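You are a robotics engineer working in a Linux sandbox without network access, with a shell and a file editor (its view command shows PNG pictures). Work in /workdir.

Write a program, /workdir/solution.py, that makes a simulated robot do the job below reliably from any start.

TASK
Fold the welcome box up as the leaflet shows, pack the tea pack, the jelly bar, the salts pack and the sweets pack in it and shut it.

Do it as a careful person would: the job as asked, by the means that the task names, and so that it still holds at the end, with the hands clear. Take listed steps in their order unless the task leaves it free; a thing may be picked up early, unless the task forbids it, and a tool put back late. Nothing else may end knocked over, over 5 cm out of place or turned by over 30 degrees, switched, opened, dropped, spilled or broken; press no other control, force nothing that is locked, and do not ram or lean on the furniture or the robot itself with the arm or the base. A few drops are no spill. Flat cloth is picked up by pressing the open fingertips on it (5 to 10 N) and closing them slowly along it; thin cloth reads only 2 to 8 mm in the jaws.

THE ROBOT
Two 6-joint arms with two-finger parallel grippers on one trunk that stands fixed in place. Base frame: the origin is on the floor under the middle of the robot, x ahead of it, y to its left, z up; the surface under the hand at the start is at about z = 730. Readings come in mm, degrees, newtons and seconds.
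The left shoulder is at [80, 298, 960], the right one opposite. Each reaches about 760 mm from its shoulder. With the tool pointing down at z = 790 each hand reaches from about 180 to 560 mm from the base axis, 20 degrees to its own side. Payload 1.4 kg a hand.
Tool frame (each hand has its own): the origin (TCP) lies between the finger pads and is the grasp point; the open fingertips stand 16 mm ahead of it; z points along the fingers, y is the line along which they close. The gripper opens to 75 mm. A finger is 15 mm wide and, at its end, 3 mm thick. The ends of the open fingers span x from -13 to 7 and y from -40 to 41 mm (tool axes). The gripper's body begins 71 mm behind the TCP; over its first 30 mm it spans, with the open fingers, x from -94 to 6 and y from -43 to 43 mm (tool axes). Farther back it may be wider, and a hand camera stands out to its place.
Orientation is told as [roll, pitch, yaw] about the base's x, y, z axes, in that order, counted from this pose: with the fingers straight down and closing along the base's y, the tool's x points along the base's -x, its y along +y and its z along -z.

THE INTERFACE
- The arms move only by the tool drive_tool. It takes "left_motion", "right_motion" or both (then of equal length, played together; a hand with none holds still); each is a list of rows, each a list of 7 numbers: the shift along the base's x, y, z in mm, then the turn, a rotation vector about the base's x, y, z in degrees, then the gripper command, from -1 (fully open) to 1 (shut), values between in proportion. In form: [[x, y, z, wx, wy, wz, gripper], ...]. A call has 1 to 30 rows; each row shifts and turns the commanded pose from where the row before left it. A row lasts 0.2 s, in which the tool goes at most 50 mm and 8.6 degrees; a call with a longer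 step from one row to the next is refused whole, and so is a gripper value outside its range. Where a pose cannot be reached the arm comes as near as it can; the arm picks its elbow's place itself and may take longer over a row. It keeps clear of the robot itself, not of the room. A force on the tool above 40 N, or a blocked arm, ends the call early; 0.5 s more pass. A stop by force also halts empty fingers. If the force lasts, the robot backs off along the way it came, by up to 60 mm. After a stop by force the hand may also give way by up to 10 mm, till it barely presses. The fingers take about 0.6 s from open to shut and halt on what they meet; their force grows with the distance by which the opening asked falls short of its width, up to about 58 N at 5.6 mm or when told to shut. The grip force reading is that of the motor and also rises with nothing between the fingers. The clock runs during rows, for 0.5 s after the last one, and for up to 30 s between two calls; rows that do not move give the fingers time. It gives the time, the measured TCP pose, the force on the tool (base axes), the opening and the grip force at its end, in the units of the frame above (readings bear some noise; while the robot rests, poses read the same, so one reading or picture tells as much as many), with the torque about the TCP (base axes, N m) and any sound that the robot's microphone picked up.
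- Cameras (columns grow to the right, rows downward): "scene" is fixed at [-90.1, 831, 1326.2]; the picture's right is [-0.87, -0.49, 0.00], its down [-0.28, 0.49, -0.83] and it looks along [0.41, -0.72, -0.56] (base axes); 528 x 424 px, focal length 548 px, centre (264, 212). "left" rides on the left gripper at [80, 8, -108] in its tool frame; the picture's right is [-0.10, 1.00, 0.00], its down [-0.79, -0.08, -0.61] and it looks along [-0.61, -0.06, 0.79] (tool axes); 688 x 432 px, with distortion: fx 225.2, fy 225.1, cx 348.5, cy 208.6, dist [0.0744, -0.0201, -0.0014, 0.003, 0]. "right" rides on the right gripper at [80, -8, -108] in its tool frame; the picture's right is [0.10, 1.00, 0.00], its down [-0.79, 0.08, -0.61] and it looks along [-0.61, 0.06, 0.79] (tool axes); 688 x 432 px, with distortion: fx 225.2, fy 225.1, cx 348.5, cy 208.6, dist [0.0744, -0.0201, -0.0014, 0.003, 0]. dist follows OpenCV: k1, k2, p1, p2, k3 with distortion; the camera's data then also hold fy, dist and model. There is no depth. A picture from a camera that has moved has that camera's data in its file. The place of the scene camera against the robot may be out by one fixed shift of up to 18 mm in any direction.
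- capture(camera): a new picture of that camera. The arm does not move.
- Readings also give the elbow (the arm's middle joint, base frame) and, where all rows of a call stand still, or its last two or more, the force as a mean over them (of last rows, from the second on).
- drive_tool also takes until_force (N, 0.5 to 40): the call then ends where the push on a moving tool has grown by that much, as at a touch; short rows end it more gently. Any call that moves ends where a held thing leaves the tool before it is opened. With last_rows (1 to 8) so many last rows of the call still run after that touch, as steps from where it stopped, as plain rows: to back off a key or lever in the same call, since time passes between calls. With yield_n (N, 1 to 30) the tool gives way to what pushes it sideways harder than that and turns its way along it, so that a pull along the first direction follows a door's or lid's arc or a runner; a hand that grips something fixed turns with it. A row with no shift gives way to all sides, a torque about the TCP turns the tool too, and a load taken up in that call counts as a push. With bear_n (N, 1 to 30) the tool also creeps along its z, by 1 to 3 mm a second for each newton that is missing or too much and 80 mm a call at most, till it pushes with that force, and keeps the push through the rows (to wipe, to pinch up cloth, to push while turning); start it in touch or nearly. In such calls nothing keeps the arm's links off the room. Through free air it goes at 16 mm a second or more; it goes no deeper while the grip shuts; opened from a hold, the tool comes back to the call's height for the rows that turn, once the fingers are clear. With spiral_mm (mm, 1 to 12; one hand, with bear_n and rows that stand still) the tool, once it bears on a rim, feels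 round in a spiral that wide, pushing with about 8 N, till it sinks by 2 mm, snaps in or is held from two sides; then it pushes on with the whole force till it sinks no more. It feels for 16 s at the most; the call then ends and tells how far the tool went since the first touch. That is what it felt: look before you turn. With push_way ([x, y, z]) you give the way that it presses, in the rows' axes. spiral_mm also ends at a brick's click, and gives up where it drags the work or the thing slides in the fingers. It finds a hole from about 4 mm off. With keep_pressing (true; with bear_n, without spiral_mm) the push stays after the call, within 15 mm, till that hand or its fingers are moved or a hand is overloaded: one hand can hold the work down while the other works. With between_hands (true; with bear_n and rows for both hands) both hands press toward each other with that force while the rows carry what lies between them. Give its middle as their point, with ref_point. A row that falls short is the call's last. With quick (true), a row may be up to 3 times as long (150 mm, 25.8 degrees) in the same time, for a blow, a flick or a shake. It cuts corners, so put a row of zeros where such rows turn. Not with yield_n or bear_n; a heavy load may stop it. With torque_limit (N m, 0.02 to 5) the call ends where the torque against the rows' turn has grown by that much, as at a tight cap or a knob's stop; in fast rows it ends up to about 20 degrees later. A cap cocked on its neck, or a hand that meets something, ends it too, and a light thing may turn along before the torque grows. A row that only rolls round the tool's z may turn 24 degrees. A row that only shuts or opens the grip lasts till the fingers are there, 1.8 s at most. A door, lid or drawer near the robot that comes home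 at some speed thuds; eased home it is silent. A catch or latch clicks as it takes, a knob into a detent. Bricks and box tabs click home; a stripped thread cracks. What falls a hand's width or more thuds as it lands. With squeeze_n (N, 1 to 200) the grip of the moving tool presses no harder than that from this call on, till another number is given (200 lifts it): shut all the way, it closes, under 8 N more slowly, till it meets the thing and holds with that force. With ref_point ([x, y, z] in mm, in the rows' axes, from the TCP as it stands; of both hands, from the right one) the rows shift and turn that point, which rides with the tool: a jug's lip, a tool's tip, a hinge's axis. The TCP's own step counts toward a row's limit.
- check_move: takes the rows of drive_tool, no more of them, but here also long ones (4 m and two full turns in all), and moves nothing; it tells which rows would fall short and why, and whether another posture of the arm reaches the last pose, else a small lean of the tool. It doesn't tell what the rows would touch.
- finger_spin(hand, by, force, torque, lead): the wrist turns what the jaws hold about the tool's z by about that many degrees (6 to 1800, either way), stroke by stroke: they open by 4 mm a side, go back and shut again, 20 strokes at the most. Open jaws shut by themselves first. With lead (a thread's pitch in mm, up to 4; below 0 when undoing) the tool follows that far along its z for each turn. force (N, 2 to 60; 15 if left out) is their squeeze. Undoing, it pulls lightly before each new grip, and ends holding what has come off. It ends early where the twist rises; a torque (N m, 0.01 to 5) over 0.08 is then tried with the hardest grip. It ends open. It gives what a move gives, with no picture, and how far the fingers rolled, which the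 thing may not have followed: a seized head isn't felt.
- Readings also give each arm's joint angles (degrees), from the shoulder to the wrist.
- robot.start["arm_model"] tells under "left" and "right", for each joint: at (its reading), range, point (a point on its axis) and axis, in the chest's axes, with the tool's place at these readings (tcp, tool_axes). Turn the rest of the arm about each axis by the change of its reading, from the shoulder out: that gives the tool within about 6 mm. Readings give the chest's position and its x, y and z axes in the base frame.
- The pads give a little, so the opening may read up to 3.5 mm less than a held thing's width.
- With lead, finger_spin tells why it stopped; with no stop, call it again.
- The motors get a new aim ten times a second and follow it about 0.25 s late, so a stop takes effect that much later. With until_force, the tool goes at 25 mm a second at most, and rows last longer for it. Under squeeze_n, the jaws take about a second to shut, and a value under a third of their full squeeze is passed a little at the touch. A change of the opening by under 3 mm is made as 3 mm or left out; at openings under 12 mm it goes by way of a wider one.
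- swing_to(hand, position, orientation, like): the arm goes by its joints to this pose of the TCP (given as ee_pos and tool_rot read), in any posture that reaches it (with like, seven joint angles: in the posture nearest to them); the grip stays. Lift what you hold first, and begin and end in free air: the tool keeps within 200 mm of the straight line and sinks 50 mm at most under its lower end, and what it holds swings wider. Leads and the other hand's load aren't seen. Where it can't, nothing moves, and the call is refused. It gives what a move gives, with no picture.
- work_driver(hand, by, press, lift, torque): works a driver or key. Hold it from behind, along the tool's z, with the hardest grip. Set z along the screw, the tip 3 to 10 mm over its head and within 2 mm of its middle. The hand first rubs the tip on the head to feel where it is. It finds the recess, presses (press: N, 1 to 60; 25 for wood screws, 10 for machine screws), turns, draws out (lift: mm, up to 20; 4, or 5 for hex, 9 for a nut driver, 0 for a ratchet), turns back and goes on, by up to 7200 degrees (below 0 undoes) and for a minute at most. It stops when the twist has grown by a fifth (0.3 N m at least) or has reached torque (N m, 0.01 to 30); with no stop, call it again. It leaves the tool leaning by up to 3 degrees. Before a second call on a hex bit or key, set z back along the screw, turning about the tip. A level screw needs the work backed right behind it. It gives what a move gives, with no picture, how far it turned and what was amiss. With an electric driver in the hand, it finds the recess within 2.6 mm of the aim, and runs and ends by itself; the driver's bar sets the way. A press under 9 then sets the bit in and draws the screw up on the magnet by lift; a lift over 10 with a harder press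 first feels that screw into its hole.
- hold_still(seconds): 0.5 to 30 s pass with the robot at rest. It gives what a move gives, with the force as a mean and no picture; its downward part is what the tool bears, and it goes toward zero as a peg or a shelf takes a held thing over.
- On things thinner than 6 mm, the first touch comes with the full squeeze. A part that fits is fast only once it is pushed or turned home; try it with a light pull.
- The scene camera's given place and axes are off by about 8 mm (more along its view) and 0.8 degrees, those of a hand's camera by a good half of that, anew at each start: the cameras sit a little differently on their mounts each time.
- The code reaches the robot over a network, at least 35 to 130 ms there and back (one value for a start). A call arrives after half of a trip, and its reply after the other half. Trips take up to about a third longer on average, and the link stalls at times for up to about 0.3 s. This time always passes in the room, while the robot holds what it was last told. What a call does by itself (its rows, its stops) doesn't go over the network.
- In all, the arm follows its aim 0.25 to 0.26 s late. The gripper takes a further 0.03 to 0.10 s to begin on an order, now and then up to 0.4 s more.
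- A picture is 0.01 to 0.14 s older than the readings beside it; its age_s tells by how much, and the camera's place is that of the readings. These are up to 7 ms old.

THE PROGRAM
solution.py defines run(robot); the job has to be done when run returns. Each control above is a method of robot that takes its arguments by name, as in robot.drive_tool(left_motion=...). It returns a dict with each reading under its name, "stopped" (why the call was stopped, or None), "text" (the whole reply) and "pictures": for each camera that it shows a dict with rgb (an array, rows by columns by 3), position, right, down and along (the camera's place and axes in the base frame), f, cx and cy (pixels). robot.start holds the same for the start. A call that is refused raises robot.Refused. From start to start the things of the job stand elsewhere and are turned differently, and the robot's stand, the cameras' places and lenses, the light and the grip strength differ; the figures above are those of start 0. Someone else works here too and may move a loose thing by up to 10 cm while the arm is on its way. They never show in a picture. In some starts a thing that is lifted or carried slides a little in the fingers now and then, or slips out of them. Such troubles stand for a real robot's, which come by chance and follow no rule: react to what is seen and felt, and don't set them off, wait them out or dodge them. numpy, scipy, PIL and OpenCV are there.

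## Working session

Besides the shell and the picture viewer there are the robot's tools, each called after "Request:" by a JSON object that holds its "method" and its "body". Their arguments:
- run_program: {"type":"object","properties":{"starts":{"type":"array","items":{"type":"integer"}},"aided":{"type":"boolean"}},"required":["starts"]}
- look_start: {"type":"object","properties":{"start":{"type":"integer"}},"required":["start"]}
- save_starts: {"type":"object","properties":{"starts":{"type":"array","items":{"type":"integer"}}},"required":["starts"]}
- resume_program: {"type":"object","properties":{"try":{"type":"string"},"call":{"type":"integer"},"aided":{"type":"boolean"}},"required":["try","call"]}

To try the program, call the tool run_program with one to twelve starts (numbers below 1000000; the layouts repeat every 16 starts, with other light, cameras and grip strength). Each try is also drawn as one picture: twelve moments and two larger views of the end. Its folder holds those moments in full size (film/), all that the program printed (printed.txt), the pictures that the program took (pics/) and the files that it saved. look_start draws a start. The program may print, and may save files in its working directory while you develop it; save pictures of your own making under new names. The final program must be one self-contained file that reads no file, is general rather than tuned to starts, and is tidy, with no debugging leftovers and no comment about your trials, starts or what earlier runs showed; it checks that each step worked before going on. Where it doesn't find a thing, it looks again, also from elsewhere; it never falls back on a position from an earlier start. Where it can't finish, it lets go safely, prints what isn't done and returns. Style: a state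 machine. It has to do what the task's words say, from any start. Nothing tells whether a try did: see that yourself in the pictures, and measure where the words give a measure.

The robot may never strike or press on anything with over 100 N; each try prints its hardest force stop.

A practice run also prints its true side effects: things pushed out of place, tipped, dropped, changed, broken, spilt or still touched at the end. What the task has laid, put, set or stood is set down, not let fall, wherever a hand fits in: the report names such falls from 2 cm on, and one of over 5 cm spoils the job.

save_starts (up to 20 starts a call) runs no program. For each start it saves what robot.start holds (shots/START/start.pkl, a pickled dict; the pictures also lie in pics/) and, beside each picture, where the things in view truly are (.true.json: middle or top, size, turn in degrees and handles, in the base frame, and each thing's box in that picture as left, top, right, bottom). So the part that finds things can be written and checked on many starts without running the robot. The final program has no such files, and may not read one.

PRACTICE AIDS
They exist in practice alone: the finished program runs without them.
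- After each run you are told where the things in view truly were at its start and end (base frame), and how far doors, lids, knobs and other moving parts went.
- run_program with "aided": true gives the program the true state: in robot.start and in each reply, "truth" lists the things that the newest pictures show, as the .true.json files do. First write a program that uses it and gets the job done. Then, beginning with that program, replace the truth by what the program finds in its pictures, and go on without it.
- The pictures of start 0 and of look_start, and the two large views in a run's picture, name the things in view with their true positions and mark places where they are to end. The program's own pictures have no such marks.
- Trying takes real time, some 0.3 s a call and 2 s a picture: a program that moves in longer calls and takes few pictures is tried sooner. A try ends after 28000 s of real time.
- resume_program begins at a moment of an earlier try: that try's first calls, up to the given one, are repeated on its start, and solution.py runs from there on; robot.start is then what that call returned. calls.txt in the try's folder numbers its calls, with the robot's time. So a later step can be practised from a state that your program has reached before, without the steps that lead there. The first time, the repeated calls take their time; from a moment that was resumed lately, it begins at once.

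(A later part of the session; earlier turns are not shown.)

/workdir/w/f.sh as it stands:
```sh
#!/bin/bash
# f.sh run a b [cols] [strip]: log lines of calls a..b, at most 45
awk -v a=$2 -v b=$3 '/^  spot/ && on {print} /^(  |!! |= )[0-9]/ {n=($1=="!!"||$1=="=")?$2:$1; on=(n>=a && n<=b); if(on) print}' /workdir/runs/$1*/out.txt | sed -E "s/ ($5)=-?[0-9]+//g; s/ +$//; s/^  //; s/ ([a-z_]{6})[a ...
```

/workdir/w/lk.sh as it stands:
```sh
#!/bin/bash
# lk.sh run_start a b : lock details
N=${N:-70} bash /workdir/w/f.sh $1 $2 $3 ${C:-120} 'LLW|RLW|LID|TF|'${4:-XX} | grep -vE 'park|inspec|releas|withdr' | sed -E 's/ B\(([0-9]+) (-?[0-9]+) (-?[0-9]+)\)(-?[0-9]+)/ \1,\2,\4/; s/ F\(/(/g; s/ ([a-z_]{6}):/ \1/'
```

```bash
cd /workdir; awk '/^(  |!! |= )[0-9]/ {n=($1=="!!"||$1=="=")?$2:$1; if(n>=326 && n<=340) print}' runs/105_start126/out.txt | cut -c1-330; sed -n '327,333p' runs/105_start126/calls.txt | cut -c1-500; cat w/aid.py | head -120
```

```text
  326 pinch_flat:189 r(-1 86 22) e(0 5 8) F(0 -1 2) w17.8 B(375 2 0)-6 LBE=91 LFE=90 LOW=40 RBE=90 RFE=90 RIW=60 ROW=90 RWT=102 
  327 pinch_flat:190 r(-1 90 22) e(-1 1 8) F(1 -2 4) w5.9 B(375 2 0)-6 LBE=91 LFE=90 LOW=40 RBE=90 RFE=90 RIW=108 ROW=90 RWT=73 
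  328 stroke_down:200 r(-4 89 28) e(-4 2 -4) F(1 1 -4) w7.8 B(373 3 2)-7/2 LBE=92 LFE=92 LOW=40 RBE=90 RFE=90 RIW=105 ROW=90 RWT=74 
  331 stroke_down:201 r(-2 89 28) e(-2 1 -2) F(-1 0 0) w5.9 B(377 2 2)-7 LBE=92 LFE=92 LOW=40 RBE=90 RFE=90 RIW=107 ROW=90 RWT=73 
!! 331 stroke_down:201 stopped in row 1 (left hand): the force on the tool passed its limit a (-1 1 -1) (-1 0 0) 
  332 withdraw:137 l(21 88 13) e(-2 2 -2) F(-1 0 1) w61.2 B(376 3 0)-6 LBE=84 LFE=90 LOW=23 RBE=89 RFE=89 RIW=62 ROW=83 RWT=60 
  333 withdraw:140 l(-1 110 122) e(-5 6 -7) F(1 0 -2) w61.2 B(376 3 0)-6 FW=86 RBE=89 RFE=89 RIW=62 RLW=-10 ROW=83 RWT=60 
  334 withdraw:137 r(-9 88 46) e(0 0 0) F(1 0 0) B(377 7 0)-7 FW=86 LFE=90 RBE=88 RFE=88 RIW=61 RLW=-10 ROW=81 RWT=57 
  335 withdraw:140 r(-19 108 127) e(0 0 -1) F(0 1 0) B(376 6 0)-7 LBE=84 LFE=90 RFE=85 RIW=56 RLW=-10 ROW=52 RWT=56 
  336 inspect:64 l(-40 244 128) e(-5 5 -2) F(-1 0 -1) w61.2 | r(-35 241 130) e(0 -1 0) F(0 0 0) w59.8 B(376 6 0)-7 LFE=90 LOW=30 RFE=85 RIW=56 RLW=-10 ROW=52 RWT=56 
= 337 review 0.84  err (-3 -8 -1) FW~85/nan BW~82/nan LOW~31/30 ROW~53/52 RWT~25/56 RIW~86/56
  339 park:20 l(-41 244 127) e(-5 5 -3) F(-1 0 0) w61.2 | r(-35 240 129) e(0 0 -1) F(0 1 -1) w59.8 B(376 6 0)-7 LFE=90 LOW=30 RFE=85 RIW=56 RLW=-10 ROW=52 RWT=56 
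327 559.7 s drive_tool
328 560.8 s drive_tool
329 561.6 s drive_tool
330 563.4 s drive_tool
331 564.2 s swing_to
332 565.7 s drive_tool
333 567.7 s drive_tool
"""dev wrapper: logging, truth, checkpoints"""
import sys; sys.path.insert(0,'/workdir/w')
from lib import *
import builtins,re,traceback
def short(n):
    w=n.replace('welcome box ','').split(); return ''.join(x[0] for x in w).upper() if len(w)>1 or w[0]!='lid' else 'LID'
def fm(v): return '('+' '.join(f'{round(x)}' for x in v)+')'
def cname(n):
    return {'front':'FW','back':'BW','lid':'LID','tuck':'TF'}[n] if isinstance(n,str) else 'LR'[n[1]<0]+{'front ear':'FE','back ear':'BE','wing':'LW','outer':'OW','top':'WT','inner':'IW'}[n[0]]
class Spy:
    def __init__(s,robot):
        s.r=robot; s.start=robot.start; s.Refused=robot.Refused; s.n=0; s.T={}; s.now=[]; s.t=0; s.note(robot.start)
    def note(s,r):
        s.t=r.get('time_s',s.t)
        if r.get('truth'):
            s.now=r['truth']
            for t in r['truth']: s.T[t['name']]=t
    def __getattr__(s,k):
        f=getattr(s.r,k)
        def g(**kw):
            try: r=f(**kw)
            finally: s.n+=1
            s.note(r); s.last=r; return r
        return g
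    def A(s,T=None): return {short(t['name']):t['now'] for t in (s.now if T is None else T) if 'now' in t}
    def ang(s):
        b=s.T.get('welcome box')
        if not b: return ''
        return f"B{fm(np.array(b['centre'])-(0,0,731))}{wrap(b['yaw']+90):.0f}"+(f"/{b['tilt']}" if b['tilt'] else '')+' '+' '.join(f"{k}={v:.0f}" for k,v in sorted(s.A().items()) if abs(v)>2.5)
def where():
    f=sys._getframe(2)
    while f.f_code.co_filename.endswith(('d_motion.py','aid.py')) or f.f_code.co_name[0]=='<': f=f.f_back
    return f'{f.f_code.co_name}:{f.f_lineno}'
_drive,_look,_picture,_review,_step,_spot,_inspect=Hands.drive,Hands.look,Hands.picture,Hands.review,Job.step,Pack.spot,Job.inspect
CFG=dict(until=None,job=None,strict=0)
def drive(s,rows,opt):
    goals=dict(s.goal); c=s.clicks
    nt=s.note; first=[]
    def note(r):
        nt(r)
        if not first:
            first.append(r); first.append(' | '.join(f"{NAME[h][0]}{fm(s.point(h))} e{fm(s.miss(h))} F{fm(s.arms[h].force)}"+(f" w{s.arms[h].width:.1f}" if 0.5<s.arms[h].width<74 else '') for h in rows)+' '+s.robot.ang())
        return r
    s.note=note
    try: ok=_drive(s,rows,opt)
    finally: del s.note
    r=first[0]
    print(' ',s.robot.n,where(),first[1],r.get('heard',''))
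    if not ok: print('!!',s.robot.n,where(),(r['stopped'] or '')[:70],*(fm(r[NAME[h]+'_contact_force']) for h in SIDES),' '.join(l[l.find('row'):][:130] for l in r['text'].split('\n') if 'out of reach' in l))
    return ok
def picture(s,side):
    p=_picture(s,side); n=p.n=s.robot.n; p.truth=s.robot.now
    pickle.dump(dict(side=side,state=dump(s),truth=s.robot.now,where=where(),data={k:v for k,v in s.robot.last['pictures'][NAME[side]].items()}),open(f'p{n:03d}.pkl','wb'))
    return p
def perr(s):
    t=s.robot.T.get('welcome box'); b=s.belief
    return fm(np.r_[b.place[:2]-t['centre'][:2],wrap(b.place[3]-t['yaw']-90)]) if t else ''
def look(s,side):
    p0=s.here(side).point; p=_look(s,side); b=s.belief
    cv2.imwrite(f'o{p.n:03d}.jpg',overlay(b,p,f'{p.n} {NAME[side]}')[...,::-1]); A=s.robot.A()
    print(' ',p.n,where(),'look',NAME[side][0],'d',fm(s.here(side).point-p0),'err',perr(s),' '.join(f'{cname(n)}~{b.angle(n):.0f}/{A[cname(n)]:.0f}' for n in CREASES if cname(n) in A and abs(b.angle(n)-A[cname(n)])>4))
    return p
def review(s,pictures,creases=(),places=None,needed=.3):
    pickle.dump(dict(state=dump(s),pics=[p.n for p in pictures],creases=creases,places=places,needed=needed),open(f'r{pictures[0].n:03d}.pkl','wb'))
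    ok=_review(s,pictures,creases,places,needed); b=s.belief; A={}
    for p in pictures: cv2.imwrite(f'o{p.n:03d}.jpg',overlay(b,p,f'{p.n} {NAME[p.side]}')[...,::-1]); A.update(s.robot.A(p.truth))
    print('=',pictures[0].n,'review',f'{b.agreement:.2f}','' if ok else 'LOST','err',perr(s),' '.join(f"{cname(n)}~{b.angle(n):.0f}/{A.get(cname(n),np.nan):.0f}" for n in CREASES if n in creases and max(abs(b.angle(n)),abs(A.get(cname(n),0)))>3 or abs(b.angle(n)-A.get(cname(n),b.angle(n)))>6))
    return ok
def spot(s,pictures,*a):
    ok=_spot(s,pictures,*a); t=CFG['job'].hands.robot.T.get(s.name)
    if ok or not a: print('  spot',s.name[:3],*((fm(s.place),f'{s.doubt:.1f}','err',fm(np.r_[s.place[:2]-t['centre'][:2],wrap(s.place[2]-t['yaw'],180)]) if t else '') if ok else ['none']))
    return ok
def step(s):
    r=s.hands.robot; CFG['job']=s
    pickle.dump(dict(job=dumpjob(s),n=r.n,t=r.t,T=r.T),open(f'mark_{r.n}.pkl','wb')); n=r.n; st=s.state
    if CFG['until'] and s.state.name==CFG['until']: s.state=State.DONE; return
    if CFG['strict'] and s.attempts['recovery']>=CFG['strict']: s.state=State.DONE; return
    _step(s)
    if r.n>n: print('#',st.name,f'{n}-{r.n} t={r.t:.0f}',r.ang())
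Hands.drive,Hands.look,Hands.picture,Hands.review,Job.step,Pack.spot=drive,look,picture,review,step,spot
def dump(s): return pickle.dumps({k:v for k,v in s.__dict__.items() if k not in('robot','reply','note')})
def undump(robot,blob):
    s=Hands.__new__(Hands); s.__dict__.update(pickle.loads(blob)); s.robot=robot; return s
def dumpjob(j): return dump(j.hands),pickle.dumps({k:v for k,v in j.__dict__.items() if k not in('hands','belief')})
def resume(robot,run,n):
    m=pickle.load(open(glob.glob(f'/workdir/runs/{run}*/mark_{n}.pkl')[0],'rb')); robot.n=m['n']; robot.T={**m['T'],**robot.T}
    j=Job(robot); j.hands=undump(robot,m['job'][0]); j.belief=j.hands.belief; j.__dict__.update(pickle.loads(m['job'][1])); fresh(j); CFG['job']=j; return j
def main(f):
    def run(robot):
        o=open('out.txt','w',buffering=1); p=builtins.print
        builtins.print=lambda *a,**k: p(*a,**{**k,'file':o})
        try: f(Spy(robot))
        except Exception: print('EXC',traceback.format_exc())
        builtins.print=p
    return run
def auto(robot,runs='*'):
    """fresh job, or the checkpoint whose time matches the resumed moment"""
    t=robot.start['time_s']
    if t<1: return Job(robot)
    best=None
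    for f in glob.glob(f'/workdir/runs/{runs}*/mark_*.pkl'):
        m=pickle.load(open(f,'rb'))
        d=abs(m['t']-t)
        if d<40:
            a=pickle.loads(m['job'][0])['arms']; d=d*.2+sum(np.abs(a[s].joints-np.array(robot.start[NAME[s]+'_joint angles'])[JOINTS]).sum() for s in SIDES)
            if best is None or d<best[0]: best=(d,f,m)
    print('resume',best[:2]); m=best[2]; robot.n=m['n']; robot.T={**m['T'],**robot.T}
    j=Job(robot); j.hands=undump(robot,m['job'][0]); j.belief=j.hands.belief; j.__dict__.update(pickle.loads(m['job'][1])); fresh(j); CFG['job']=j; return j

def fresh(j):
    old={p.name:p for p in j.packs}; j.packs=all_packs()
    for p in j.packs: p.place,p.doubt=old[p.name].place,old[p.name].doubt
    j.packed=[p for p in j.packs if p.name in [q.name for q in j.packed]]
    h=Hands(j.hands.robot)
    for k,v in h.__dict__.items(): j.hands.__dict__.setdefault(k,v)
    for k,v in Job(j.hands.robot).__dict__.items(): j.__dict__.setdefault(k,v)
```

```bash
cd /workdir; N=140 C=130 bash w/lk.sh 105_start126 346 520 'LBE|LFE|LOW'
```

```text
346 stand_81 l(28 55 19)(-3 -1 16) w1.2 377,8,-8 BW=87 FW=85 RWT=56
347 true_u91 look r d (0 0 0) err (-5 -9 -1) RWT~26/56
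348 push_s20 r(-10 164 8)(-1 0 0) w68.8 377,8,-8 RBE=85 RFE=84 RIW=56 ROW=51 RWT=56
349 push_s21 r(-13 90 52)(0 -1 0) w68.8 377,8,-8/1 RBE=89 RFE=89 RIW=55 ROW=87 RWT=56
350 roll_s175 r(1 74 76)(1 1 0) w20.4 377,12,-9 RBE=86 RFE=85 RIW=55 ROW=57 RWT=56
351 roll_s175 r(0 84 65)(-1 -2 1) w20.2 377,12,-9 RBE=84 RFE=83 RIW=57 ROW=44 RWT=60
352 roll_s175 r(-1 107 47)(0 -2 5) w20.4 377,12,-10 RBE=84 RFE=76 RIW=60 ROW=21 RWT=66
353 roll_s175 r(-15 132 18)(1 1 1) w15.7 377,12,-10 RBE=84 RFE=83 RIW=70 RWT=70
355 roll_s175 r(-15 115 27)(-2 -4 2) w22.1 377,12,-10 RBE=90 RFE=90 RIW=71 ROW=14 RWT=81
356 roll_s175 r(-16 98 29)(-1 -4 1) w28.8 379,19,-11 RBE=104 RFE=102 RIW=71 ROW=20 RWT=86
357 roll_s175 r(-8 94 27)(-1 0 1) w25.9 379,20,-11 RBE=90 RFE=90 RIW=76 ROW=13 RWT=80
358 roll_s175 r(-5 95 27)(-1 0 1) w16.8 379,20,-11 RBE=87 RFE=87 RIW=77 ROW=10 RWT=78
359 roll_s175 r(-2 93 28)(0 0 -1) w11.7 379,20,-11 RBE=88 RFE=88 RIW=77 ROW=11 RWT=78
360 pinch_186 r(-1 93 27)(0 0 1) 379,20,-11 RBE=89 RFE=89 RIW=77 ROW=12 RWT=79
= 370 review 0.79  err (-3 -8 -1) FW~83/nan BW~82/nan LOW~31/32 ROW~19/17 RWT~39/59 RIW~75/58
375 slide:83 l(-11 46 106)(0 1 0) | r(-9 48 108)(-1 -1 1) 382,37,-12 FW=84 RBE=84 RFE=85 RIW=58
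376 slide:85 look l d (1 -1 0) err (-3 -8 -1) RIW~75/58
377 slide:85 look r d (1 -5 1) err (-4 -7 -1) RIW~74/58
378 slide:87 l(-9 45 23)(0 1 1) | r(-10 45 22)(0 0 1) 382,37,-12 BW=80 FW=84 RBE=84 RFE=85 RIW=58 ROW=17
379 slide:88 l(-9 48 0)(-1 -1 8) | r(-11 46 0)(1 -2 9) 382,37,-12 BW=80 FW=84 RBE=84 RFE=85 RIW=58 ROW=17
380 slide:94 l(-7 50 1)(2 2 4) | r(-11 44 0)(1 4 5) 380,14,-10 BW=77 FW=84 RBE=84 RFE=82 RIW=57 ROW=18 RWT=58
383 slide:97 l(-8 48 1)(3 4 6) | r(-11 45 0)(-1 4 10) 380,13,-10 BW=77 FW=83 RBE=84 RFE=82 RIW=57 ROW=18 RWT=58
384 slide:99 l(-9 49 108)(0 0 -1) | r(-12 45 108)(0 1 0) 380,13,-10 FW=83 RBE=84 RFE=82 RIW=57 ROW=18
= 386 review 0.74  err (-2 -9 -1) RWT~40/58 RIW~73/57
389 stand_73 l(7 89 87)(0 0 1) w36.1 380,13,-10 BW=77 FW=83 RIW=57
390 stand_74 look l d (1 -2 -1) err (-4 -9 -1) RIW~74/57
391 stand_76 l(33 93 30)(0 -1 0) w36.1 380,13,-10 BW=77 FW=83 RIW=57
392 stand_77 l(32 91 28)(0 1 1) w1.1 382,15,-10 BW=77 FW=83 RIW=57
393 stand_80 l(29 91 23)(2 0 2) w1.1 383,15,-10 BW=86 FW=83 RIW=57
394 stand_81 l(29 56 20)(-4 1 16) w1.2 383,15,-10 BW=87 FW=83 RIW=57
395 true_u91 look r d (-1 -1 0) err (-7 -9 -1) RIW~73/57
396 push_s20 r(-11 163 7)(1 -1 1) w68.8 383,15,-11 RBE=84 RFE=82 RIW=57 ROW=18 RWT=58
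397 push_s21 r(-13 90 51)(0 0 -2) w68.8 383,16,-11/2 RBE=89 RFE=89 RIW=54 ROW=86 RWT=55
398 raise_29 r(-16 220 90)(0 0 -1) w68.8 383,16,-11 BW=87 FW=82 RIW=54 RWT=55
399 push_s20 r(-11 163 8)(-1 0 0) w68.8 383,16,-11 RBE=84 RFE=85 RIW=54 ROW=40 RWT=55
400 push_s21 r(-13 90 52)(0 -1 -1) w68.8 384,16,-11/1 RBE=89 RFE=89 RIW=54 ROW=86 RWT=55
401 roll_s175 r(0 73 74)(0 0 1) w20.4 383,19,-12 RBE=89 RFE=88 RIW=54 ROW=84 RWT=54
402 roll_s175 r(1 75 70)(-1 -1 4) w20.2 383,19,-12 RBE=89 RFE=88 RIW=54 ROW=82 RWT=59
403 roll_s175 r(1 94 57)(-1 0 8) w19.2 383,19,-12 RBE=87 RFE=84 RIW=55 ROW=64 RWT=55
404 roll_s175 r(1 97 56)(-4 -1 13) w17.3 383,19,-12 RBE=87 RFE=85 RIW=74 ROW=65 RWT=38
405 roll_s177 r(2 98 56)(-3 1 11) w17.2 383,19,-12 RBE=87 RFE=85 RIW=68 ROW=64 RWT=44
406 roll_s177 r(1 111 50)(-5 -4 13) w15.9 383,19,-12 RBE=85 RFE=82 RIW=34 ROW=50 RWT=79
408 roll_s175 r(-13 116 27)(-3 -4 2) w21.3 383,19,-13 RBE=96 RFE=95 RIW=72 ROW=16 RWT=84
409 roll_s175 r(-13 99 31)(-3 -6 4) w27.9 385,25,-13 RBE=122 RFE=115 RIW=75 ROW=25 RWT=82
410 roll_s175 r(-13 105 23)(0 0 2) w25.0 385,25,-13 RBE=104 RFE=101 RIW=87 ROW=23 RWT=85
411 roll_s175 r(-13 111 24)(-3 -2 2) w17.4 385,25,-13 RBE=89 RFE=85 RIW=93 ROW=27 RWT=90
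412 roll_s175 r(-13 115 24)(-2 -2 3) w12.7 386,25,-13 RBE=86 RFE=85 RIW=100 ROW=24 RWT=82
413 pinch_186 r(1 92 27)(0 -1 0) 385,28,-14 RBE=86 RFE=84 RIW=99 ROW=19 RWT=84
= 423 review 0.69  err (-1 -7 -1) FW~79/nan BW~81/nan LOW~33/34 ROW~30/24 RWT~108/84 RIW~112/97
428 slide:83 l(-11 46 107)(-1 0 0) | r(-11 47 108)(0 0 0) 383,30,-14 FW=79 RBE=86 RFE=86 RIW=97
429 slide:85 look l d (2 0 -1) err (-3 -7 -1) RIW~112/97
430 slide:85 look r d (2 -2 -1) err (-4 -7 -1) RIW~112/97
431 slide:87 l(-8 46 21)(0 -1 0) | r(-10 44 22)(2 0 0) 383,30,-14 BW=79 FW=79 RBE=86 RFE=86 RIW=97 ROW=24
432 slide:88 l(-9 46 0)(-1 1 10) | r(-12 45 -1)(0 0 10) 383,30,-14 BW=79 FW=79 RBE=86 RFE=86 RIW=97 ROW=24
433 slide:94 l(0 50 1)(3 2 6) | r(-12 41 0)(1 4 8) 381,12,-12 BW=77 FW=80 RBE=84 RFE=84 RIW=96 ROW=24 RWT=85
436 slide:97 l(-10 43 0)(4 4 6) | r(-14 47 -1)(-1 3 9) 379,8,-12 BW=77 FW=81 RBE=84 RFE=85 RIW=96 ROW=25 RWT=85
437 slide:99 l(-10 43 108)(1 -2 1) | r(-17 46 104)(-1 0 0) 379,8,-12 FW=80 RBE=84 RFE=85 RIW=96 ROW=25 RWT=86
= 439 review 0.59  err (1 -6 -1) RWT~107/86 RIW~113/96
444 slide:83 l(-10 46 108)(1 0 0) | r(-11 46 107)(-1 -1 0) 379,8,-12 FW=80 RBE=84 RFE=85 RIW=96
445 slide:85 look l d (2 1 -1) err (-1 -6 -1) RIW~112/96
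446 slide:85 look r d (3 -3 -1) err (-2 -6 -1) RIW~112/96
447 slide:87 l(-9 45 22)(0 1 0) | r(-10 45 21)(0 0 0) 379,8,-12 BW=77 FW=80 RBE=84 RFE=85 RIW=96 ROW=25
448 slide:88 l(-9 47 0)(0 -1 9) | r(-11 45 0)(0 0 8) 379,8,-12 BW=77 FW=80 RBE=84 RFE=85 RIW=96 ROW=25
449 slide:94 l(0 47 0)(5 0 7) | r(-12 43 0)(-2 4 8) 379,8,-12 BW=77 FW=80 RBE=84 RFE=86 RIW=96 ROW=25 RWT=86
452 slide:97 l(-11 46 -1)(4 1 7) | r(-13 45 0)(-2 3 7) 378,7,-11 BW=76 FW=80 RBE=84 RFE=86 RIW=96 ROW=25 RWT=86
453 slide:99 l(-11 49 106)(0 0 -1) | r(-16 45 108)(0 0 0) 378,7,-11 FW=80 RBE=84 RFE=86 RIW=96
= 455 review 0.61  err (1 -6 -1) RWT~106/86 RIW~114/96
460 slide:83 l(-11 46 106)(1 1 -1) | r(-12 46 107)(0 -1 0) 378,7,-11 FW=80 RBE=84 RFE=86 RIW=96
461 slide:85 look l d (2 1 -1) err (-1 -6 -1) RIW~114/96
462 slide:85 look r d (3 -3 -1) err (-3 -6 -1) RIW~114/96
463 slide:87 l(-10 47 20)(-1 0 1) | r(-9 44 21)(0 0 0) 378,7,-11 BW=76 FW=80 RBE=84 RFE=86 RIW=96 ROW=25
464 slide:88 l(-9 47 0)(-1 2 11) | r(-11 44 1)(0 -1 9) 378,7,-11 BW=76 FW=80 RBE=84 RFE=86 RIW=96 ROW=25
465 slide:94 l(1 48 0)(4 1 6) | r(-12 43 0)(-3 3 9) 378,7,-11 BW=76 FW=80 RBE=84 RFE=86 RIW=96 ROW=25
468 slide:97 l(-13 46 0)(4 0 6) | r(-12 44 0)(-3 2 8) 378,7,-10 BW=76 FW=80 RBE=84 RFE=86 RIW=96 ROW=25 RWT=86
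469 slide:99 l(-12 48 109)(0 0 0) | r(-15 43 110)(1 1 -1) 378,7,-10 FW=80 RBE=84 RFE=86 RIW=96
= 471 review 0.58  err (-1 -7 -2) RWT~105/86 RIW~116/96
474 stand_73 l(8 89 90)(0 0 0) w36.2 378,7,-10 BW=76 FW=80 RWT=86
475 stand_74 look l d (1 1 0) err (-2 -7 -1) RWT~105/86
476 stand_76 l(33 92 29)(0 -1 0) w36.2 378,7,-10 BW=76 FW=80 RWT=86
477 stand_77 l(32 91 29)(0 1 2) w1.1 379,9,-10 BW=76 FW=80 RWT=86
478 stand_80 l(30 91 23)(0 0 3) w1.1 380,9,-11 BW=86 FW=80 RWT=87
479 stand_81 l(28 55 18)(-4 0 16) w1.2 380,9,-11 BW=86 FW=80 RWT=87
480 true_u91 look r d (-1 0 1) err (-4 -8 -1) RWT~104/87
481 push_s20 r(-11 163 8)(-1 0 1) w70.5 381,9,-11 RBE=86 RFE=85 RIW=95 ROW=25 RWT=87
482 push_s21 r(-15 92 50)(0 -1 0) w70.5 381,9,-12/2 RBE=106 RFE=105 RIW=107 ROW=85 RWT=75
483 roll_s175 r(-4 76 72)(1 0 -1) w21.0 380,13,-13/2 RBE=104 RFE=103 RIW=107 ROW=83 RWT=75
484 roll_s175 r(0 80 67)(-2 -1 3) w20.9 380,13,-13 RBE=101 RFE=100 RIW=106 ROW=78 RWT=76
485 roll_s175 r(-16 121 29)(-1 -1 0) w17.6 379,15,-15 RBE=92 RFE=86 RIW=98 ROW=27 RWT=83
486 roll_s175 r(-17 131 16)(0 1 1) w14.6 379,15,-15 RBE=89 RFE=83 RIW=97 ROW=9 RWT=83
488 roll_s175 r(-10 97 38)(0 0 -1) w23.8 379,15,-15 RBE=97 RFE=96 RIW=98 ROW=45 RWT=83
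489 roll_s175 r(-5 72 42)(-1 -1 1) w26.9 379,15,-15 RBE=102 RFE=100 RIW=102 ROW=70 RWT=80
490 roll_s175 r(-3 74 40)(-2 0 6) w24.1 379,15,-15/1 RBE=105 RFE=102 RIW=105 ROW=76 RWT=77
491 roll_s175 r(-3 75 40)(-3 0 6) w17.3 379,15,-15/1 RBE=104 RFE=103 RIW=108 ROW=84 RWT=75
492 roll_s175 r(-2 86 33)(-1 -1 0) w11.4 380,15,-15 RBE=101 RFE=100 RIW=106 ROW=79 RWT=76
493 pinch_186 r(1 84 32)(-2 0 4) w6.6 380,15,-14 RBE=107 RFE=105 RIW=107 ROW=87 RWT=75
494 stroke201 r(1 84 32)(-1 0 3) w6.6 380,15,-14 RBE=106 RFE=105 RIW=107 ROW=87 RWT=75
495 stroke204 r(1 85 31)(-2 1 12) w6.4 380,15,-14 RBE=106 RFE=105 RIW=107 ROW=87 RWT=75
496 stroke204 r(1 84 29)(-7 0 22) w6.5 380,15,-14 RBE=114 RFE=105 RIW=108 ROW=88 RWT=75
497 stroke205 r(1 84 31)(-1 0 6) w6.5 380,15,-14 RBE=108 RFE=105 RIW=108 ROW=88 RWT=75
498 stroke201 r(2 84 32)(0 -1 3) w6.0 381,14,-14 RBE=108 RFE=105 RIW=109 ROW=88 RWT=73
499 stroke204 r(1 85 29)(-4 0 17) w6.0 381,14,-14 RBE=106 RFE=105 RIW=110 ROW=87 RWT=72
500 stroke204 r(1 86 26)(-7 0 26) w6.0 381,14,-14 RBE=109 RFE=105 RIW=109 ROW=88 RWT=73
501 stroke205 r(3 84 31)(-2 0 4) w6.0 381,14,-14 RBE=107 RFE=105 RIW=109 ROW=87 RWT=73
502 stroke201 r(2 83 32)(0 0 0) w5.7 381,14,-14 RBE=109 RFE=105 RIW=110 ROW=88 RWT=72
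503 stroke204 r(2 85 28)(-4 1 21) w5.6 381,14,-14 RBE=110 RFE=105 RIW=111 ROW=88 RWT=72
504 stroke204 r(1 87 23)(-9 0 31) w5.6 381,14,-14 RBE=111 RFE=105 RIW=110 ROW=88 RWT=72
505 stroke205 r(4 84 30)(-3 0 10) w5.6 382,14,-13 RBE=111 RFE=105 RIW=110 ROW=88 RWT=72
```

```bash
cd /workdir; grep -h '^# LOCK' runs/105_start124/out.txt; for d in runs/09[4-9]_* runs/10[0-5]_*; do [ -f $d/out.txt ] && n=$(grep -c '^# LOCK' $d/out.txt) && [ $n -gt 2 ] && echo $d $n; done; grep -l 'locking' runs/103*/printed.txt; cat src/b_carton.py | head -60
```

```text
# LOCK 288-345 t=556 B(365 86 0)-3 LFE=85 LOW=38 RFE=86 RLW=-10 ROW=51 RWT=36
# LOCK 345-418 t=644 B(373 13 0)-6 LFE=85 LOW=36 RFE=90 RIW=92 RLW=-10 ROW=90 RWT=87
# LOCK 418-469 t=711 B(372 12 0)-6 LFE=90 LIW=92 LOW=90 LWT=88 RFE=90 RIW=93 RLW=-10 ROW=90 RWT=86
runs/095_start33 6
runs/095_start36 6
runs/095_start42 3
runs/095_start47 6
runs/095_start77 6
runs/105_start124 3
runs/105_start126 6
runs/103_start118/printed.txt
runs/103_start120/printed.txt


# ----------------------------------------------------------------------------- the carton

CARD = 1.6
BASE_X, BASE_Y, WALL = 56.0, 93.0, 57.0


def both_halves(half):
    return half + [(x, -y) for x, y in reversed(half)]


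def die_line():
    """name: (parent, point on its crease, direction away from the crease, outline), all as lying flat.

    The carton's frame lies in the middle of its base, x toward the lid and y to the left.
    """
    panels = {
        "base": (None, None, None, both_halves([(-56, 93), (56, 93)])),
        "front": ("base", (-56, 0), -X, both_halves([(-112.7, 11), (-112.7, 90.5), (-56, 90.5)])),
        "back": ("base", (56, 0), X, both_halves([(56, 90.5), (113, 90.5)])),
        "lid": ("back", (113, 0), X, both_halves([(113, 85), (222.6, 85)])),
        "tuck": ("lid", (222.6, 0), X,
                 both_halves([(222.6, 80.3), (255, 80.3), (265, 77.6), (272.6, 70), (275.3, 60)])),
    }
    ear = [(58, 90.5), (61, 140.5), (95.7, 140.5), (109.7, 116), (111.7, 90.5)]
    for side in SIDES:
        for name, parent, crease, outline in (
            ("front ear", "front", 90.5, [(-x, y) for x, y in ear]),
            ("back ear", "back", 90.5, ear),
            ("wing", "lid", 85, [(116, 85), (117, 92), (121, 100), (128, 109), (140, 119.5), (161, 132.8),
                                 (202.3, 132.8), (219, 85)]),
            ("outer", "base", 93, [(-56, 93), (-56, 150), (56, 150), (56, 93)]),
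            ("top", ("outer", side), 150, [(-53, 150), (-53, 155), (53, 155), (53, 150)]),
            ("inner", ("top", side), 155, [(-53, 155), (-50, 209), (-18, 209), (18, 209), (50, 209), (53, 155)]),
        ):
            panels[name, side] = (parent, (0, side * crease), side * Y, [(x, side * y) for x, y in outline])
    return panels


PANELS = die_line()
CREASES = [name for name in PANELS if name != "base"]
OUTLINES = [np.array([(*corner, 0) for corner in panel[3]], float) for panel in PANELS.values()]
OUTLINE_SPANS = list(pairwise(np.cumsum([0] + [len(outline) for outline in OUTLINES])))


def lineage(name):
    return [] if name == "base" else lineage(PANELS[name][0]) + [name]


def fold(place, angles):
    """Frame (axes, origin) of each panel, for a carton at place = (x, y, z, yaw)."""
    frames = {"base": (turn(place[3] * Z), place[:3])}
    for name, angle in zip(CREASES, angles):
        parent, point, away, _ = PANELS[name]
        axes, origin = frames[parent]
        point, bend = vec(*point, 0), turn(vec(away[1], -away[0], 0) * angle)
        frames[name] = axes @ bend, origin + axes @ (point - bend @ point)
    return frames
```

```bash
cd /workdir; N=100 C=130 bash w/lk.sh 105_start124 305 418 'LBE|LFE|LOW'; cat runs/103_start1*/printed.txt | grep -c lock; grep -h 'lock' runs/103_start1*/printed.txt | cut -c1-200
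```

```text
305 stand_81 l(20 52 20)(-7 1 20) w1.3 368,1,-1 FW=92 RBE=88 RFE=89 ROW=36
309 true_u91 look r d (-2 3 0) err (-7 -3 1) LOW~42/38 LIW~-3/1
310 roll_s158 r(4 224 24)(1 0 1) 370,2,-1 BW=92 FW=86
311 roll_s159 r(2 172 39)(0 0 0) 370,2,-2 BW=92 ROW=36
312 roll_s161 r(1 93 82)(1 -1 -1) w29.8 370,2,-2 RFE=89 ROW=85 RWT=3
313 measur150 look r d (2 -2 1) err (-3 5 2) LOW~42/38 LIW~-3/1 RWT~-3/3
314 roll_s166 r(-1 84 81)(0 -1 1) w29.8 370,2,-2 RBE=90 RFE=90 RIW=12 ROW=90 RWT=14
315 measur150 look r d (1 0 0) err (-3 5 1) LOW~43/38
316 roll_s166 r(0 80 78)(-1 -2 3) w29.8 370,2,-2 RBE=90 RFE=90 RIW=13 ROW=90 RWT=27
317 measur150 look r d (1 0 1) err (-2 6 1) LOW~43/38
318 roll_s166 r(-1 76 74)(0 -2 3) w29.9 370,2,-2 RBE=90 RFE=90 RIW=14 ROW=90 RWT=40
319 measur150 look r d (1 0 1) err (1 6 1) LOW~43/38
320 roll_s166 r(-3 74 71)(1 0 3) w29.9 370,2,-2 RBE=90 RFE=90 RIW=15 ROW=90 RWT=50
321 measur150 look r d (1 0 1) err (2 6 1) LOW~43/38
322 roll_s166 r(-3 73 68)(0 0 3) w30.1 370,2,-2 RBE=90 RFE=90 RIW=19 ROW=90 RWT=56
323 measur150 look r d (0 0 1) err (3 6 1) LOW~43/38 RIW~11/19
324 roll_s175 r(-3 73 67)(0 -1 5) w29.9 370,2,-2 RBE=90 RFE=90 RIW=23 ROW=90 RWT=57
325 roll_s175 r(-3 82 67)(0 1 3) w27.2 370,2,-2 RBE=90 RFE=89 RIW=17 ROW=89 RWT=57
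326 roll_s175 r(-2 92 62)(0 1 4) w27.2 370,2,-2 RBE=90 RFE=89 RIW=14 ROW=89 RWT=55
327 roll_s175 r(0 94 61)(0 3 4) w24.6 370,2,-2 RBE=90 RFE=89 RIW=13 ROW=89 RWT=55
328 roll_s177 r(4 105 60)(-1 -1 5) w24.3 370,2,-2 RBE=89 RFE=88 RIW=8 ROW=82 RWT=41
330 roll_s175 r(4 93 63)(0 -2 2) w30.4 370,2,-2 RBE=90 RFE=90 RIW=6 ROW=90 RWT=32
331 roll_s175 r(5 84 63)(-2 -8 8) w33.0 374,8,-1 RBE=91 RFE=92 ROW=91 RWT=44
332 roll_s175 r(17 83 62)(-2 -9 12) w35.7 374,9,-1 RBE=91 RFE=92 ROW=91 RWT=52
333 roll_s175 r(16 84 61)(-6 -8 17) w32.3 374,9,-1 RBE=91 RFE=92 RIW=-5 ROW=91 RWT=58
= 343 review 0.79  err (2 1 0) FW~85/85 BW~79/nan LOW~37/38 ROW~52/nan RWT~37/nan
348 slide:83 l(-10 46 113)(0 0 0) | r(-10 50 114)(0 0 -1) 365,86,-3 RBE=84 RFE=86 ROW=51 RWT=36
349 slide:85 look l d (3 1 -1) err (-1 2 0)
350 slide:85 look r d (2 -2 -3) err (-2 2 0)
351 slide:87 l(-9 46 28)(0 0 2) | r(-9 50 28)(-1 -1 0) 365,86,-3 BW=79 FW=85 RBE=84 RFE=86 ROW=51 RWT=36
352 slide:88 l(-10 45 0)(0 -1 6) | r(-10 49 0)(1 0 6) 365,86,-3 BW=79 FW=85 RBE=84 RFE=84 ROW=51 RWT=36
353 slide:94 l(-14 49 1)(0 1 4) | r(-11 53 0)(0 3 6) 372,10,-4 BW=71 FW=78 RBE=84 RFE=68 ROW=32 RWT=35
356 slide:97 l(-14 48 1)(-2 5 11) | r(-11 53 0)(0 2 8) 372,9,-4 BW=71 FW=78 RBE=84 RFE=69 ROW=35 RWT=35
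357 slide:99 l(-16 48 108)(0 0 0) | r(-12 56 109)(1 0 0) 372,9,-4 FW=77 RBE=84 RFE=72 ROW=39 RWT=35
= 359 review 0.59  err (3 1 1) RFE~89/72 ROW~52/39
362 stand_73 l(6 93 90)(0 0 2) w36.2 372,9,-4 BW=71 FW=77
363 stand_74 look l d (2 2 0) err (1 1 1) FW~86/77
364 stand_76 l(33 92 30)(-1 0 0) w36.2 372,9,-4 BW=71 FW=77
365 stand_77 l(35 90 31)(0 0 1) w1.1 373,11,-5 BW=72 FW=77
366 stand_80 l(30 90 23)(1 -1 2) w1.1 375,12,-6 BW=86 FW=77
367 stand_81 l(26 52 19)(-4 0 16) w1.3 375,12,-6 BW=87 FW=77
368 true_u91 look r d (-1 2 -1) err (-4 -4 2) FW~86/77 BW~91/87
369 roll_s158 r(-2 222 25)(-1 1 0) 375,12,-6 BW=87 FW=77 RWT=35
370 roll_s159 r(3 170 39)(0 0 0) 375,12,-6 BW=87 ROW=40 RWT=35
371 roll_s161 r(-1 93 81)(1 0 -1) w29.6 376,12,-6 RBE=88 RFE=84 RIW=3 ROW=71 RWT=38
372 measur150 look r d (3 -4 1) err (-3 3 0) RFE~90/84 ROW~86/71 RWT~-8/38
373 roll_s166 r(-1 79 87)(1 -2 0) w29.6 376,12,-6 RBE=89 RFE=88 RIW=4 ROW=83 RWT=41
374 measur150 look r d (0 -1 0) err (-3 4 0) ROW~89/83 RWT~-8/41 RIW~11/4
375 roll_s166 r(-2 76 89)(1 0 -1) w29.6 376,12,-6 RBE=89 RFE=88 RIW=4 ROW=84 RWT=41
376 measur150 look r d (0 0 0) err (-3 4 0) ROW~89/84 RWT~-4/41 RIW~11/4
377 roll_s166 r(-3 73 90)(0 -1 0) w29.6 376,13,-6 RBE=89 RFE=88 RIW=4 ROW=85 RWT=42
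378 measur150 look r d (0 0 0) err (-3 4 0) RWT~-2/42 RIW~11/4
379 roll_s166 r(-3 71 89)(-1 -2 0) w29.6 376,13,-6 RBE=89 RFE=88 RIW=5 ROW=86 RWT=44
380 measur150 look r d (0 0 0) err (-3 4 0) RWT~4/44 RIW~11/5
381 roll_s166 r(-6 69 88)(0 -1 0) w29.6 376,13,-6 RBE=89 RFE=88 RIW=6 ROW=86 RWT=46
382 measur150 look r d (0 0 0) err (-3 4 0) ROW~90/86 RWT~15/46 RIW~11/6
383 roll_s166 r(-9 70 81)(-1 0 1) w29.6 376,13,-6 RBE=89 RFE=88 RIW=8 ROW=84 RWT=54
384 measur150 look r d (1 0 0) err (-3 4 0) ROW~90/84 RWT~24/54
385 roll_s166 r(-10 71 75)(0 -1 2) w29.6 376,13,-6 RBE=89 RFE=88 RIW=8 ROW=84 RWT=60
386 measur150 look r d (0 0 0) err (-3 5 0) ROW~90/84 RWT~32/60
387 roll_s166 r(-9 67 75)(-1 -1 7) w29.4 376,13,-6 RBE=89 RFE=90 RIW=6 ROW=88 RWT=59
388 measur150 look r d (0 1 1) err (-3 4 0) RWT~50/59 RIW~11/6
389 roll_s175 r(-8 65 74)(-4 -2 13) w29.1 376,13,-6 RBE=92 RFE=96 RIW=6 ROW=91 RWT=57
390 roll_s175 r(-5 86 63)(-2 -1 5) w29.8 376,13,-6 RBE=88 RFE=87 RIW=13 ROW=74 RWT=81
391 roll_s175 r(-4 90 62)(-2 0 6) w27.0 376,13,-6 RBE=88 RFE=85 RIW=14 ROW=72 RWT=81
392 roll_s175 r(-4 94 61)(-1 0 4) w24.3 376,13,-6 RBE=88 RFE=84 RIW=14 ROW=70 RWT=83
393 roll_s177 r(-4 99 59)(-2 1 5) w24.3 376,13,-6 RBE=87 RFE=83 RIW=12 ROW=64 RWT=88
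395 roll_s175 r(-4 86 62)(-2 -1 0) w30.6 376,13,-6 RBE=88 RFE=100 RIW=10 ROW=75 RWT=87
396 roll_s175 r(-4 69 63)(-1 -1 2) w33.4 376,13,-6 RBE=90 RFE=104 RIW=9 ROW=90 RWT=75
397 roll_s175 r(-2 66 57)(-2 -2 7) w33.6 376,13,-6 RBE=107 RFE=104 RIW=39 ROW=91 RWT=61
398 roll_s175 r(4 65 48)(-2 0 5) w30.7 376,13,-6 RBE=96 RFE=98 RIW=78 ROW=91 RWT=41
399 roll_s175 r(4 76 38)(0 1 2) w24.2 376,13,-6 RBE=89 RFE=89 RIW=93 ROW=89 RWT=58
400 roll_s175 r(4 80 36)(1 0 1) w17.3 376,13,-6 RBE=89 RFE=89 RIW=99 ROW=89 RWT=58
401 roll_s175 r(4 83 35)(0 0 1) w11.8 376,13,-6 RBE=90 RFE=89 RIW=108 ROW=89 RWT=59
402 pinch_186 r(3 89 35)(-1 -2 4) w5.9 377,13,-6 RBE=90 RFE=90 RIW=118 ROW=90 RWT=61
403 stroke201 r(3 90 35)(1 0 2) w5.8 377,13,-6 RBE=90 RFE=90 RIW=119 ROW=90 RWT=61
404 stroke204 r(4 91 34)(-3 -1 13) w5.8 377,13,-6 RBE=90 RFE=90 RIW=118 ROW=90 RWT=62
405 stroke204 r(4 91 25)(-3 0 15) w6.4 377,13,-6 RBE=90 RFE=90 RIW=92 ROW=90 RWT=89 click, click
406 stroke205 r(6 91 26)(-1 2 5) w6.2 377,13,-6 RBE=90 RFE=90 RIW=92 ROW=90 RWT=89

8
While locking the side walls: the carton isn't where it was
While locking the side walls: the carton isn't where it was
While locking the side walls: the carton isn't where it was
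While locking the side walls: the carton isn't where it was
While locking the side walls: the carton isn't where it was
While locking the side walls: the carton isn't where it was
Gave up: locking the side walls didn't work. Not done: locking the side walls; packing; folding the lid's wings; shutting the lid
Gave up: folding in the ears didn't work. Not done: folding in the ears; folding up the side walls; locking the side walls; packing; folding the lid's wings; shutting the lid
```

```bash
cd /workdir; head -50 runs/105_start123/out.txt | cut -c1-260; sed -n '1,122p' src/a_geometry.py
```

```text
  1 view_from:85 l(399 169 201) e(-1 -1 1) F(-2 1 -1) | r(398 170 201) e(-2 0 1) F(-1 0 0) B(307 12 0)38  
= 2 review 0.75  err (-5 -6 3) 
  spot tea (391 312 88) 1.2 err (-18 -3 3)
  spot sal (601 -234 -75) 2.5 err (4 6 4)
  4 view_from:85 l(194 273 219) e(1 -1 -1) F(0 0 0) | r(-248 244 220) e(1 0 0) F(1 0 2) B(307 12 0)38  
= 5 review 0.72  err (-4 1 2) 
  spot jel (203 285 -86) 2.7 err (-11 -2 3)
  spot swe (213 -246 -12) 1.6 err (4 0 2)
# SURVEY 0-6 t=7 B(307 12 0)38 
  10 hover:47 l(114 266 78) e(1 0 1) F(1 0 1) w15.8 B(307 12 0)38  
  11 hover:48 look l d (2 1 1) err (-4 1 2) 
  spot jel (200 285 -87) 0.7 err (-14 -2 2)
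  14 draw_nearer:92 l(113 268 72) e(-80 -21 55) F(1 0 0) w15.8 B(307 12 0)38  
!! 14 draw_nearer:92  (1 0 0) (0 0 0) row 1 (row 1: the arm would meet the robot's body; short by 8.0 mm and 0.0 degrees)
While clearing the packs from around the blank: a pose was out of reach
  15 withdraw:137 l(113 268 71) e(0 0 0) F(0 0 0) B(307 12 0)38  
  18 withdraw:140 l(113 268 71) e(0 -20 -58) F(1 1 -1) B(307 12 0)38  
!! 18 withdraw:140  (1 1 -1) (1 0 0) row 1 (row 1: the arm would meet the robot's body; short by 16.0 mm and 0.0 degrees)
  19 withdraw:137 l(113 268 71) e(0 0 0) F(0 1 0) B(307 12 0)38  
  20 withdraw:140 l(129 281 129) e(-1 0 -1) F(2 0 0) B(307 12 0)38  
  21 withdraw:137 r(-250 248 220) e(0 0 0) F(0 0 -1) B(307 12 0)38  
  22 withdraw:140 r(-263 263 264) e(0 1 -1) F(-1 1 -1) B(307 12 0)38  
# CLEAR 6-22 t=23 B(307 12 0)38 
  23 view_from:85 l(176 59 200) e(-1 1 1) F(-2 1 0) | r(-45 202 199) e(0 0 0) F(-2 0 0) B(307 12 0)38  
= 24 review 0.75  err (-4 -1 3) 
  spot tea (393 315 88) 1.4 err (-16 0 3)
  spot sal (601 -228 -79) 3.0 err (4 12 0)
  26 view_from:85 l(190 271 220) e(0 0 1) F(0 0 1) | r(-252 245 217) e(1 0 -2) F(2 0 0) B(307 12 0)38  
= 27 review 0.72  err (-3 2 2) 
  spot jel (202 287 -88) 1.9 err (-12 0 1)
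  spot swe (214 -245 -11) 1.4 err (5 1 3)
# SURVEY 22-28 t=30 B(307 12 0)38 
  32 hover:47 l(115 266 80) e(3 0 4) F(0 1 1) w15.8 B(307 12 0)38  
  33 hover:48 look l d (0 1 0) err (-3 2 3) 
  spot jel (199 285 -87) 0.9 err (-15 -2 2)
  36 draw_nearer:92 l(116 267 80) e(-77 -19 64) F(-1 1 1) w15.8 B(307 12 0)38  
!! 36 draw_nearer:92  (-1 1 1) (0 0 -1) row 1 (row 1: the arm would meet the robot's body; short by 15.0 mm and 0.0 degrees)
While clearing the packs from around the blank: a pose was out of reach
  37 withdraw:137 l(115 268 79) e(0 0 0) F(0 0 1) B(307 12 0)38  
  40 withdraw:140 l(115 268 79) e(0 -20 -50) F(0 0 0) B(307 12 0)38  
!! 40 withdraw:140  (0 0 0) (0 -1 0) row 1 (row 1: the arm would meet the robot's body; short by 17.0 mm and 0.0 degrees)
  41 withdraw:137 l(115 268 79) e(0 0 0) F(-1 0 1) B(307 12 0)38  
  42 withdraw:140 l(131 281 128) e(0 0 -1) F(-1 0 -1) B(307 12 0)38  
  43 withdraw:137 r(-253 247 217) e(0 0 -1) F(0 0 0) B(307 12 0)38  
  44 withdraw:140 r(-266 261 262) e(0 0 -1) F(-1 1 0) B(307 12 0)38  
# CLEAR 28-44 t=48 B(307 12 0)38 
  45 view_from:85 l(175 58 200) e(0 2 1) F(-1 1 -1) | r(-47 201 199) e(-1 0 0) F(-1 -1 -1) B(307 12 0)38  
= 46 review 0.75  err (-5 0 3) 
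  spot tea (392 318 88) 1.4 err (-17 3 3)
  spot sal (601 -226 -79) 3.3 err (4 14 0)
import re
from collections import Counter
from enum import Enum
from itertools import pairwise, product

import cv2
import numpy as np
from scipy import ndimage
from scipy.optimize import least_squares
from scipy.spatial.distance import cdist
from scipy.spatial.transform import Rotation

LEFT, RIGHT = 1, -1
SIDES = (LEFT, RIGHT)
FRONT, BACK = -1, 1
NAME = {LEFT: "left", RIGHT: "right"}
X, Y, Z = np.eye(3)
TABLE = 730.0
TOOL_DOWN = np.diag([-1.0, 1.0, -1.0])


class Trouble(Exception):
    """The job can't be finished."""


class Interrupted(Exception):
    """A step went wrong and has to be begun anew."""


# ----------------------------------------------------------------------------- geometry

def vec(*values):
    return np.array(values, float)


def sind(angle):
    return np.sin(np.radians(angle))


def cosd(angle):
    return np.cos(np.radians(angle))


def wrap(angle, period=360.0):
    return (angle + period / 2) % period - period / 2


def turn(vector):
    """Rotation matrix of a rotation vector in degrees."""
    return cv2.Rodrigues(np.radians(np.asarray(vector, float)))[0]


def turn_vector(matrix):
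    return Rotation.from_matrix(matrix).as_rotvec(degrees=True)


def attitude(yaw=0.0, pitch=0.0, ahead=0.0, out=0.0):
    """Axes of the left tool: pitched toward its camera, turned by yaw, then leaning to +x and +y."""
    return turn((-out, ahead, 0)) @ turn(yaw * Z) @ turn(-pitch * Y) @ TOOL_DOWN


# ----------------------------------------------------------------------------- arm

JOINTS = [0, 1, 3, 4, 5, 6]
STRAIGHTEST = 36    # with the elbow straighter than this, its reading can't be trusted
OPEN = 75.0
TIP, MID, HEEL = vec(6.5, 0, 14.5), vec(-1, 0, 14.5), vec(-8.5, 0, 14.5)    # across the end of a finger
PAD, SEEN_TIP, CAMERA = vec(-1, 0, 11), vec(7, 0, 12.5), vec(80, 0, -108)
STIFFNESS = np.radians(vec(80, 80, 80, 10, 10, 10)) * 1000


class Arm:
    """Kinematics of one arm, its latest readings and what it was last told."""

    def __init__(self, side, start):
        self.side, self.name = side, NAME[side]
        model, chest = start["arm_model"][self.name], np.array(start["chest position"])
        self.zero = np.array(model["at"])[JOINTS]
        self.limits = np.array(model["range"], float)[JOINTS]
        self.limits[2, 0] = STRAIGHTEST
        self.points = np.array(model["point"])[JOINTS] + chest
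        axes = np.array(model["axis"])[JOINTS]
        self.axes = axes / np.linalg.norm(axes, axis=1)[:, None]
        self.home = np.array(model["tcp"]) + chest
        self.home_axes = Rotation.from_matrix(np.array(model["tool_axes"]).T).as_matrix()
        self.read(start)
        self.told, self.told_width, self.told_known = self.pose, self.width, True

    def read(self, reply):
        self.joints = np.array(reply[self.name + "_joint angles"])[JOINTS]
        angles = Rotation.from_euler("xyz", reply[self.name + "_tool_rot"], degrees=True)
        self.pose = np.array(reply[self.name + "_ee_pos"]), angles.as_matrix() @ TOOL_DOWN
        self.force = np.array(reply[self.name + "_contact_force"])
        self.width = reply[self.name + "_gripper_width"]

    def chain(self, joints):
        """TCP, tool axes, and the axis and a point of each joint."""
        frame, shift, axes, points = np.eye(3), np.zeros(3), [], []
        for axis, point, angle in zip(self.axes, self.points, joints - self.zero):
            axes.append(frame @ axis)
            points.append(frame @ point + shift)
            frame = frame @ turn(axis * angle)
            shift = points[-1] - frame @ point
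        return frame @ self.home + shift, frame @ self.home_axes, np.array(axes), np.array(points)

    def solve(self, tcp, frame, joints):
        """Joint angles for a pose, from a nearby guess, and how far they miss it."""
        weight = vec(1, 1, 1, 3, 3, 3)
        for _ in range(40):
            at, at_frame, axes, points = self.chain(joints)
            miss = np.r_[tcp - at, turn_vector(frame @ at_frame.T)] * weight
            if np.abs(miss).max() < 0.1:
                break
            jac = np.vstack([np.radians(np.cross(axes, at - points)).T, axes.T]) * weight[:, None]
            step = np.linalg.solve(jac.T @ jac + 0.05 * np.eye(6), jac.T @ miss)
            joints = np.clip(joints + step * min(1, 20 / np.abs(step).max()), *self.limits.T)
        return joints, np.linalg.norm(miss)

    def sag_levers(self, joints):
        """Level distance (in units of 100 mm) of the hand's weight from each joint's axis."""
        tcp, frame, axes, points = self.chain(joints)
        return np.sum(np.cross(tcp + frame @ vec(-35, 0, -110) - points, -Z) * axes, axis=1) / 100
```

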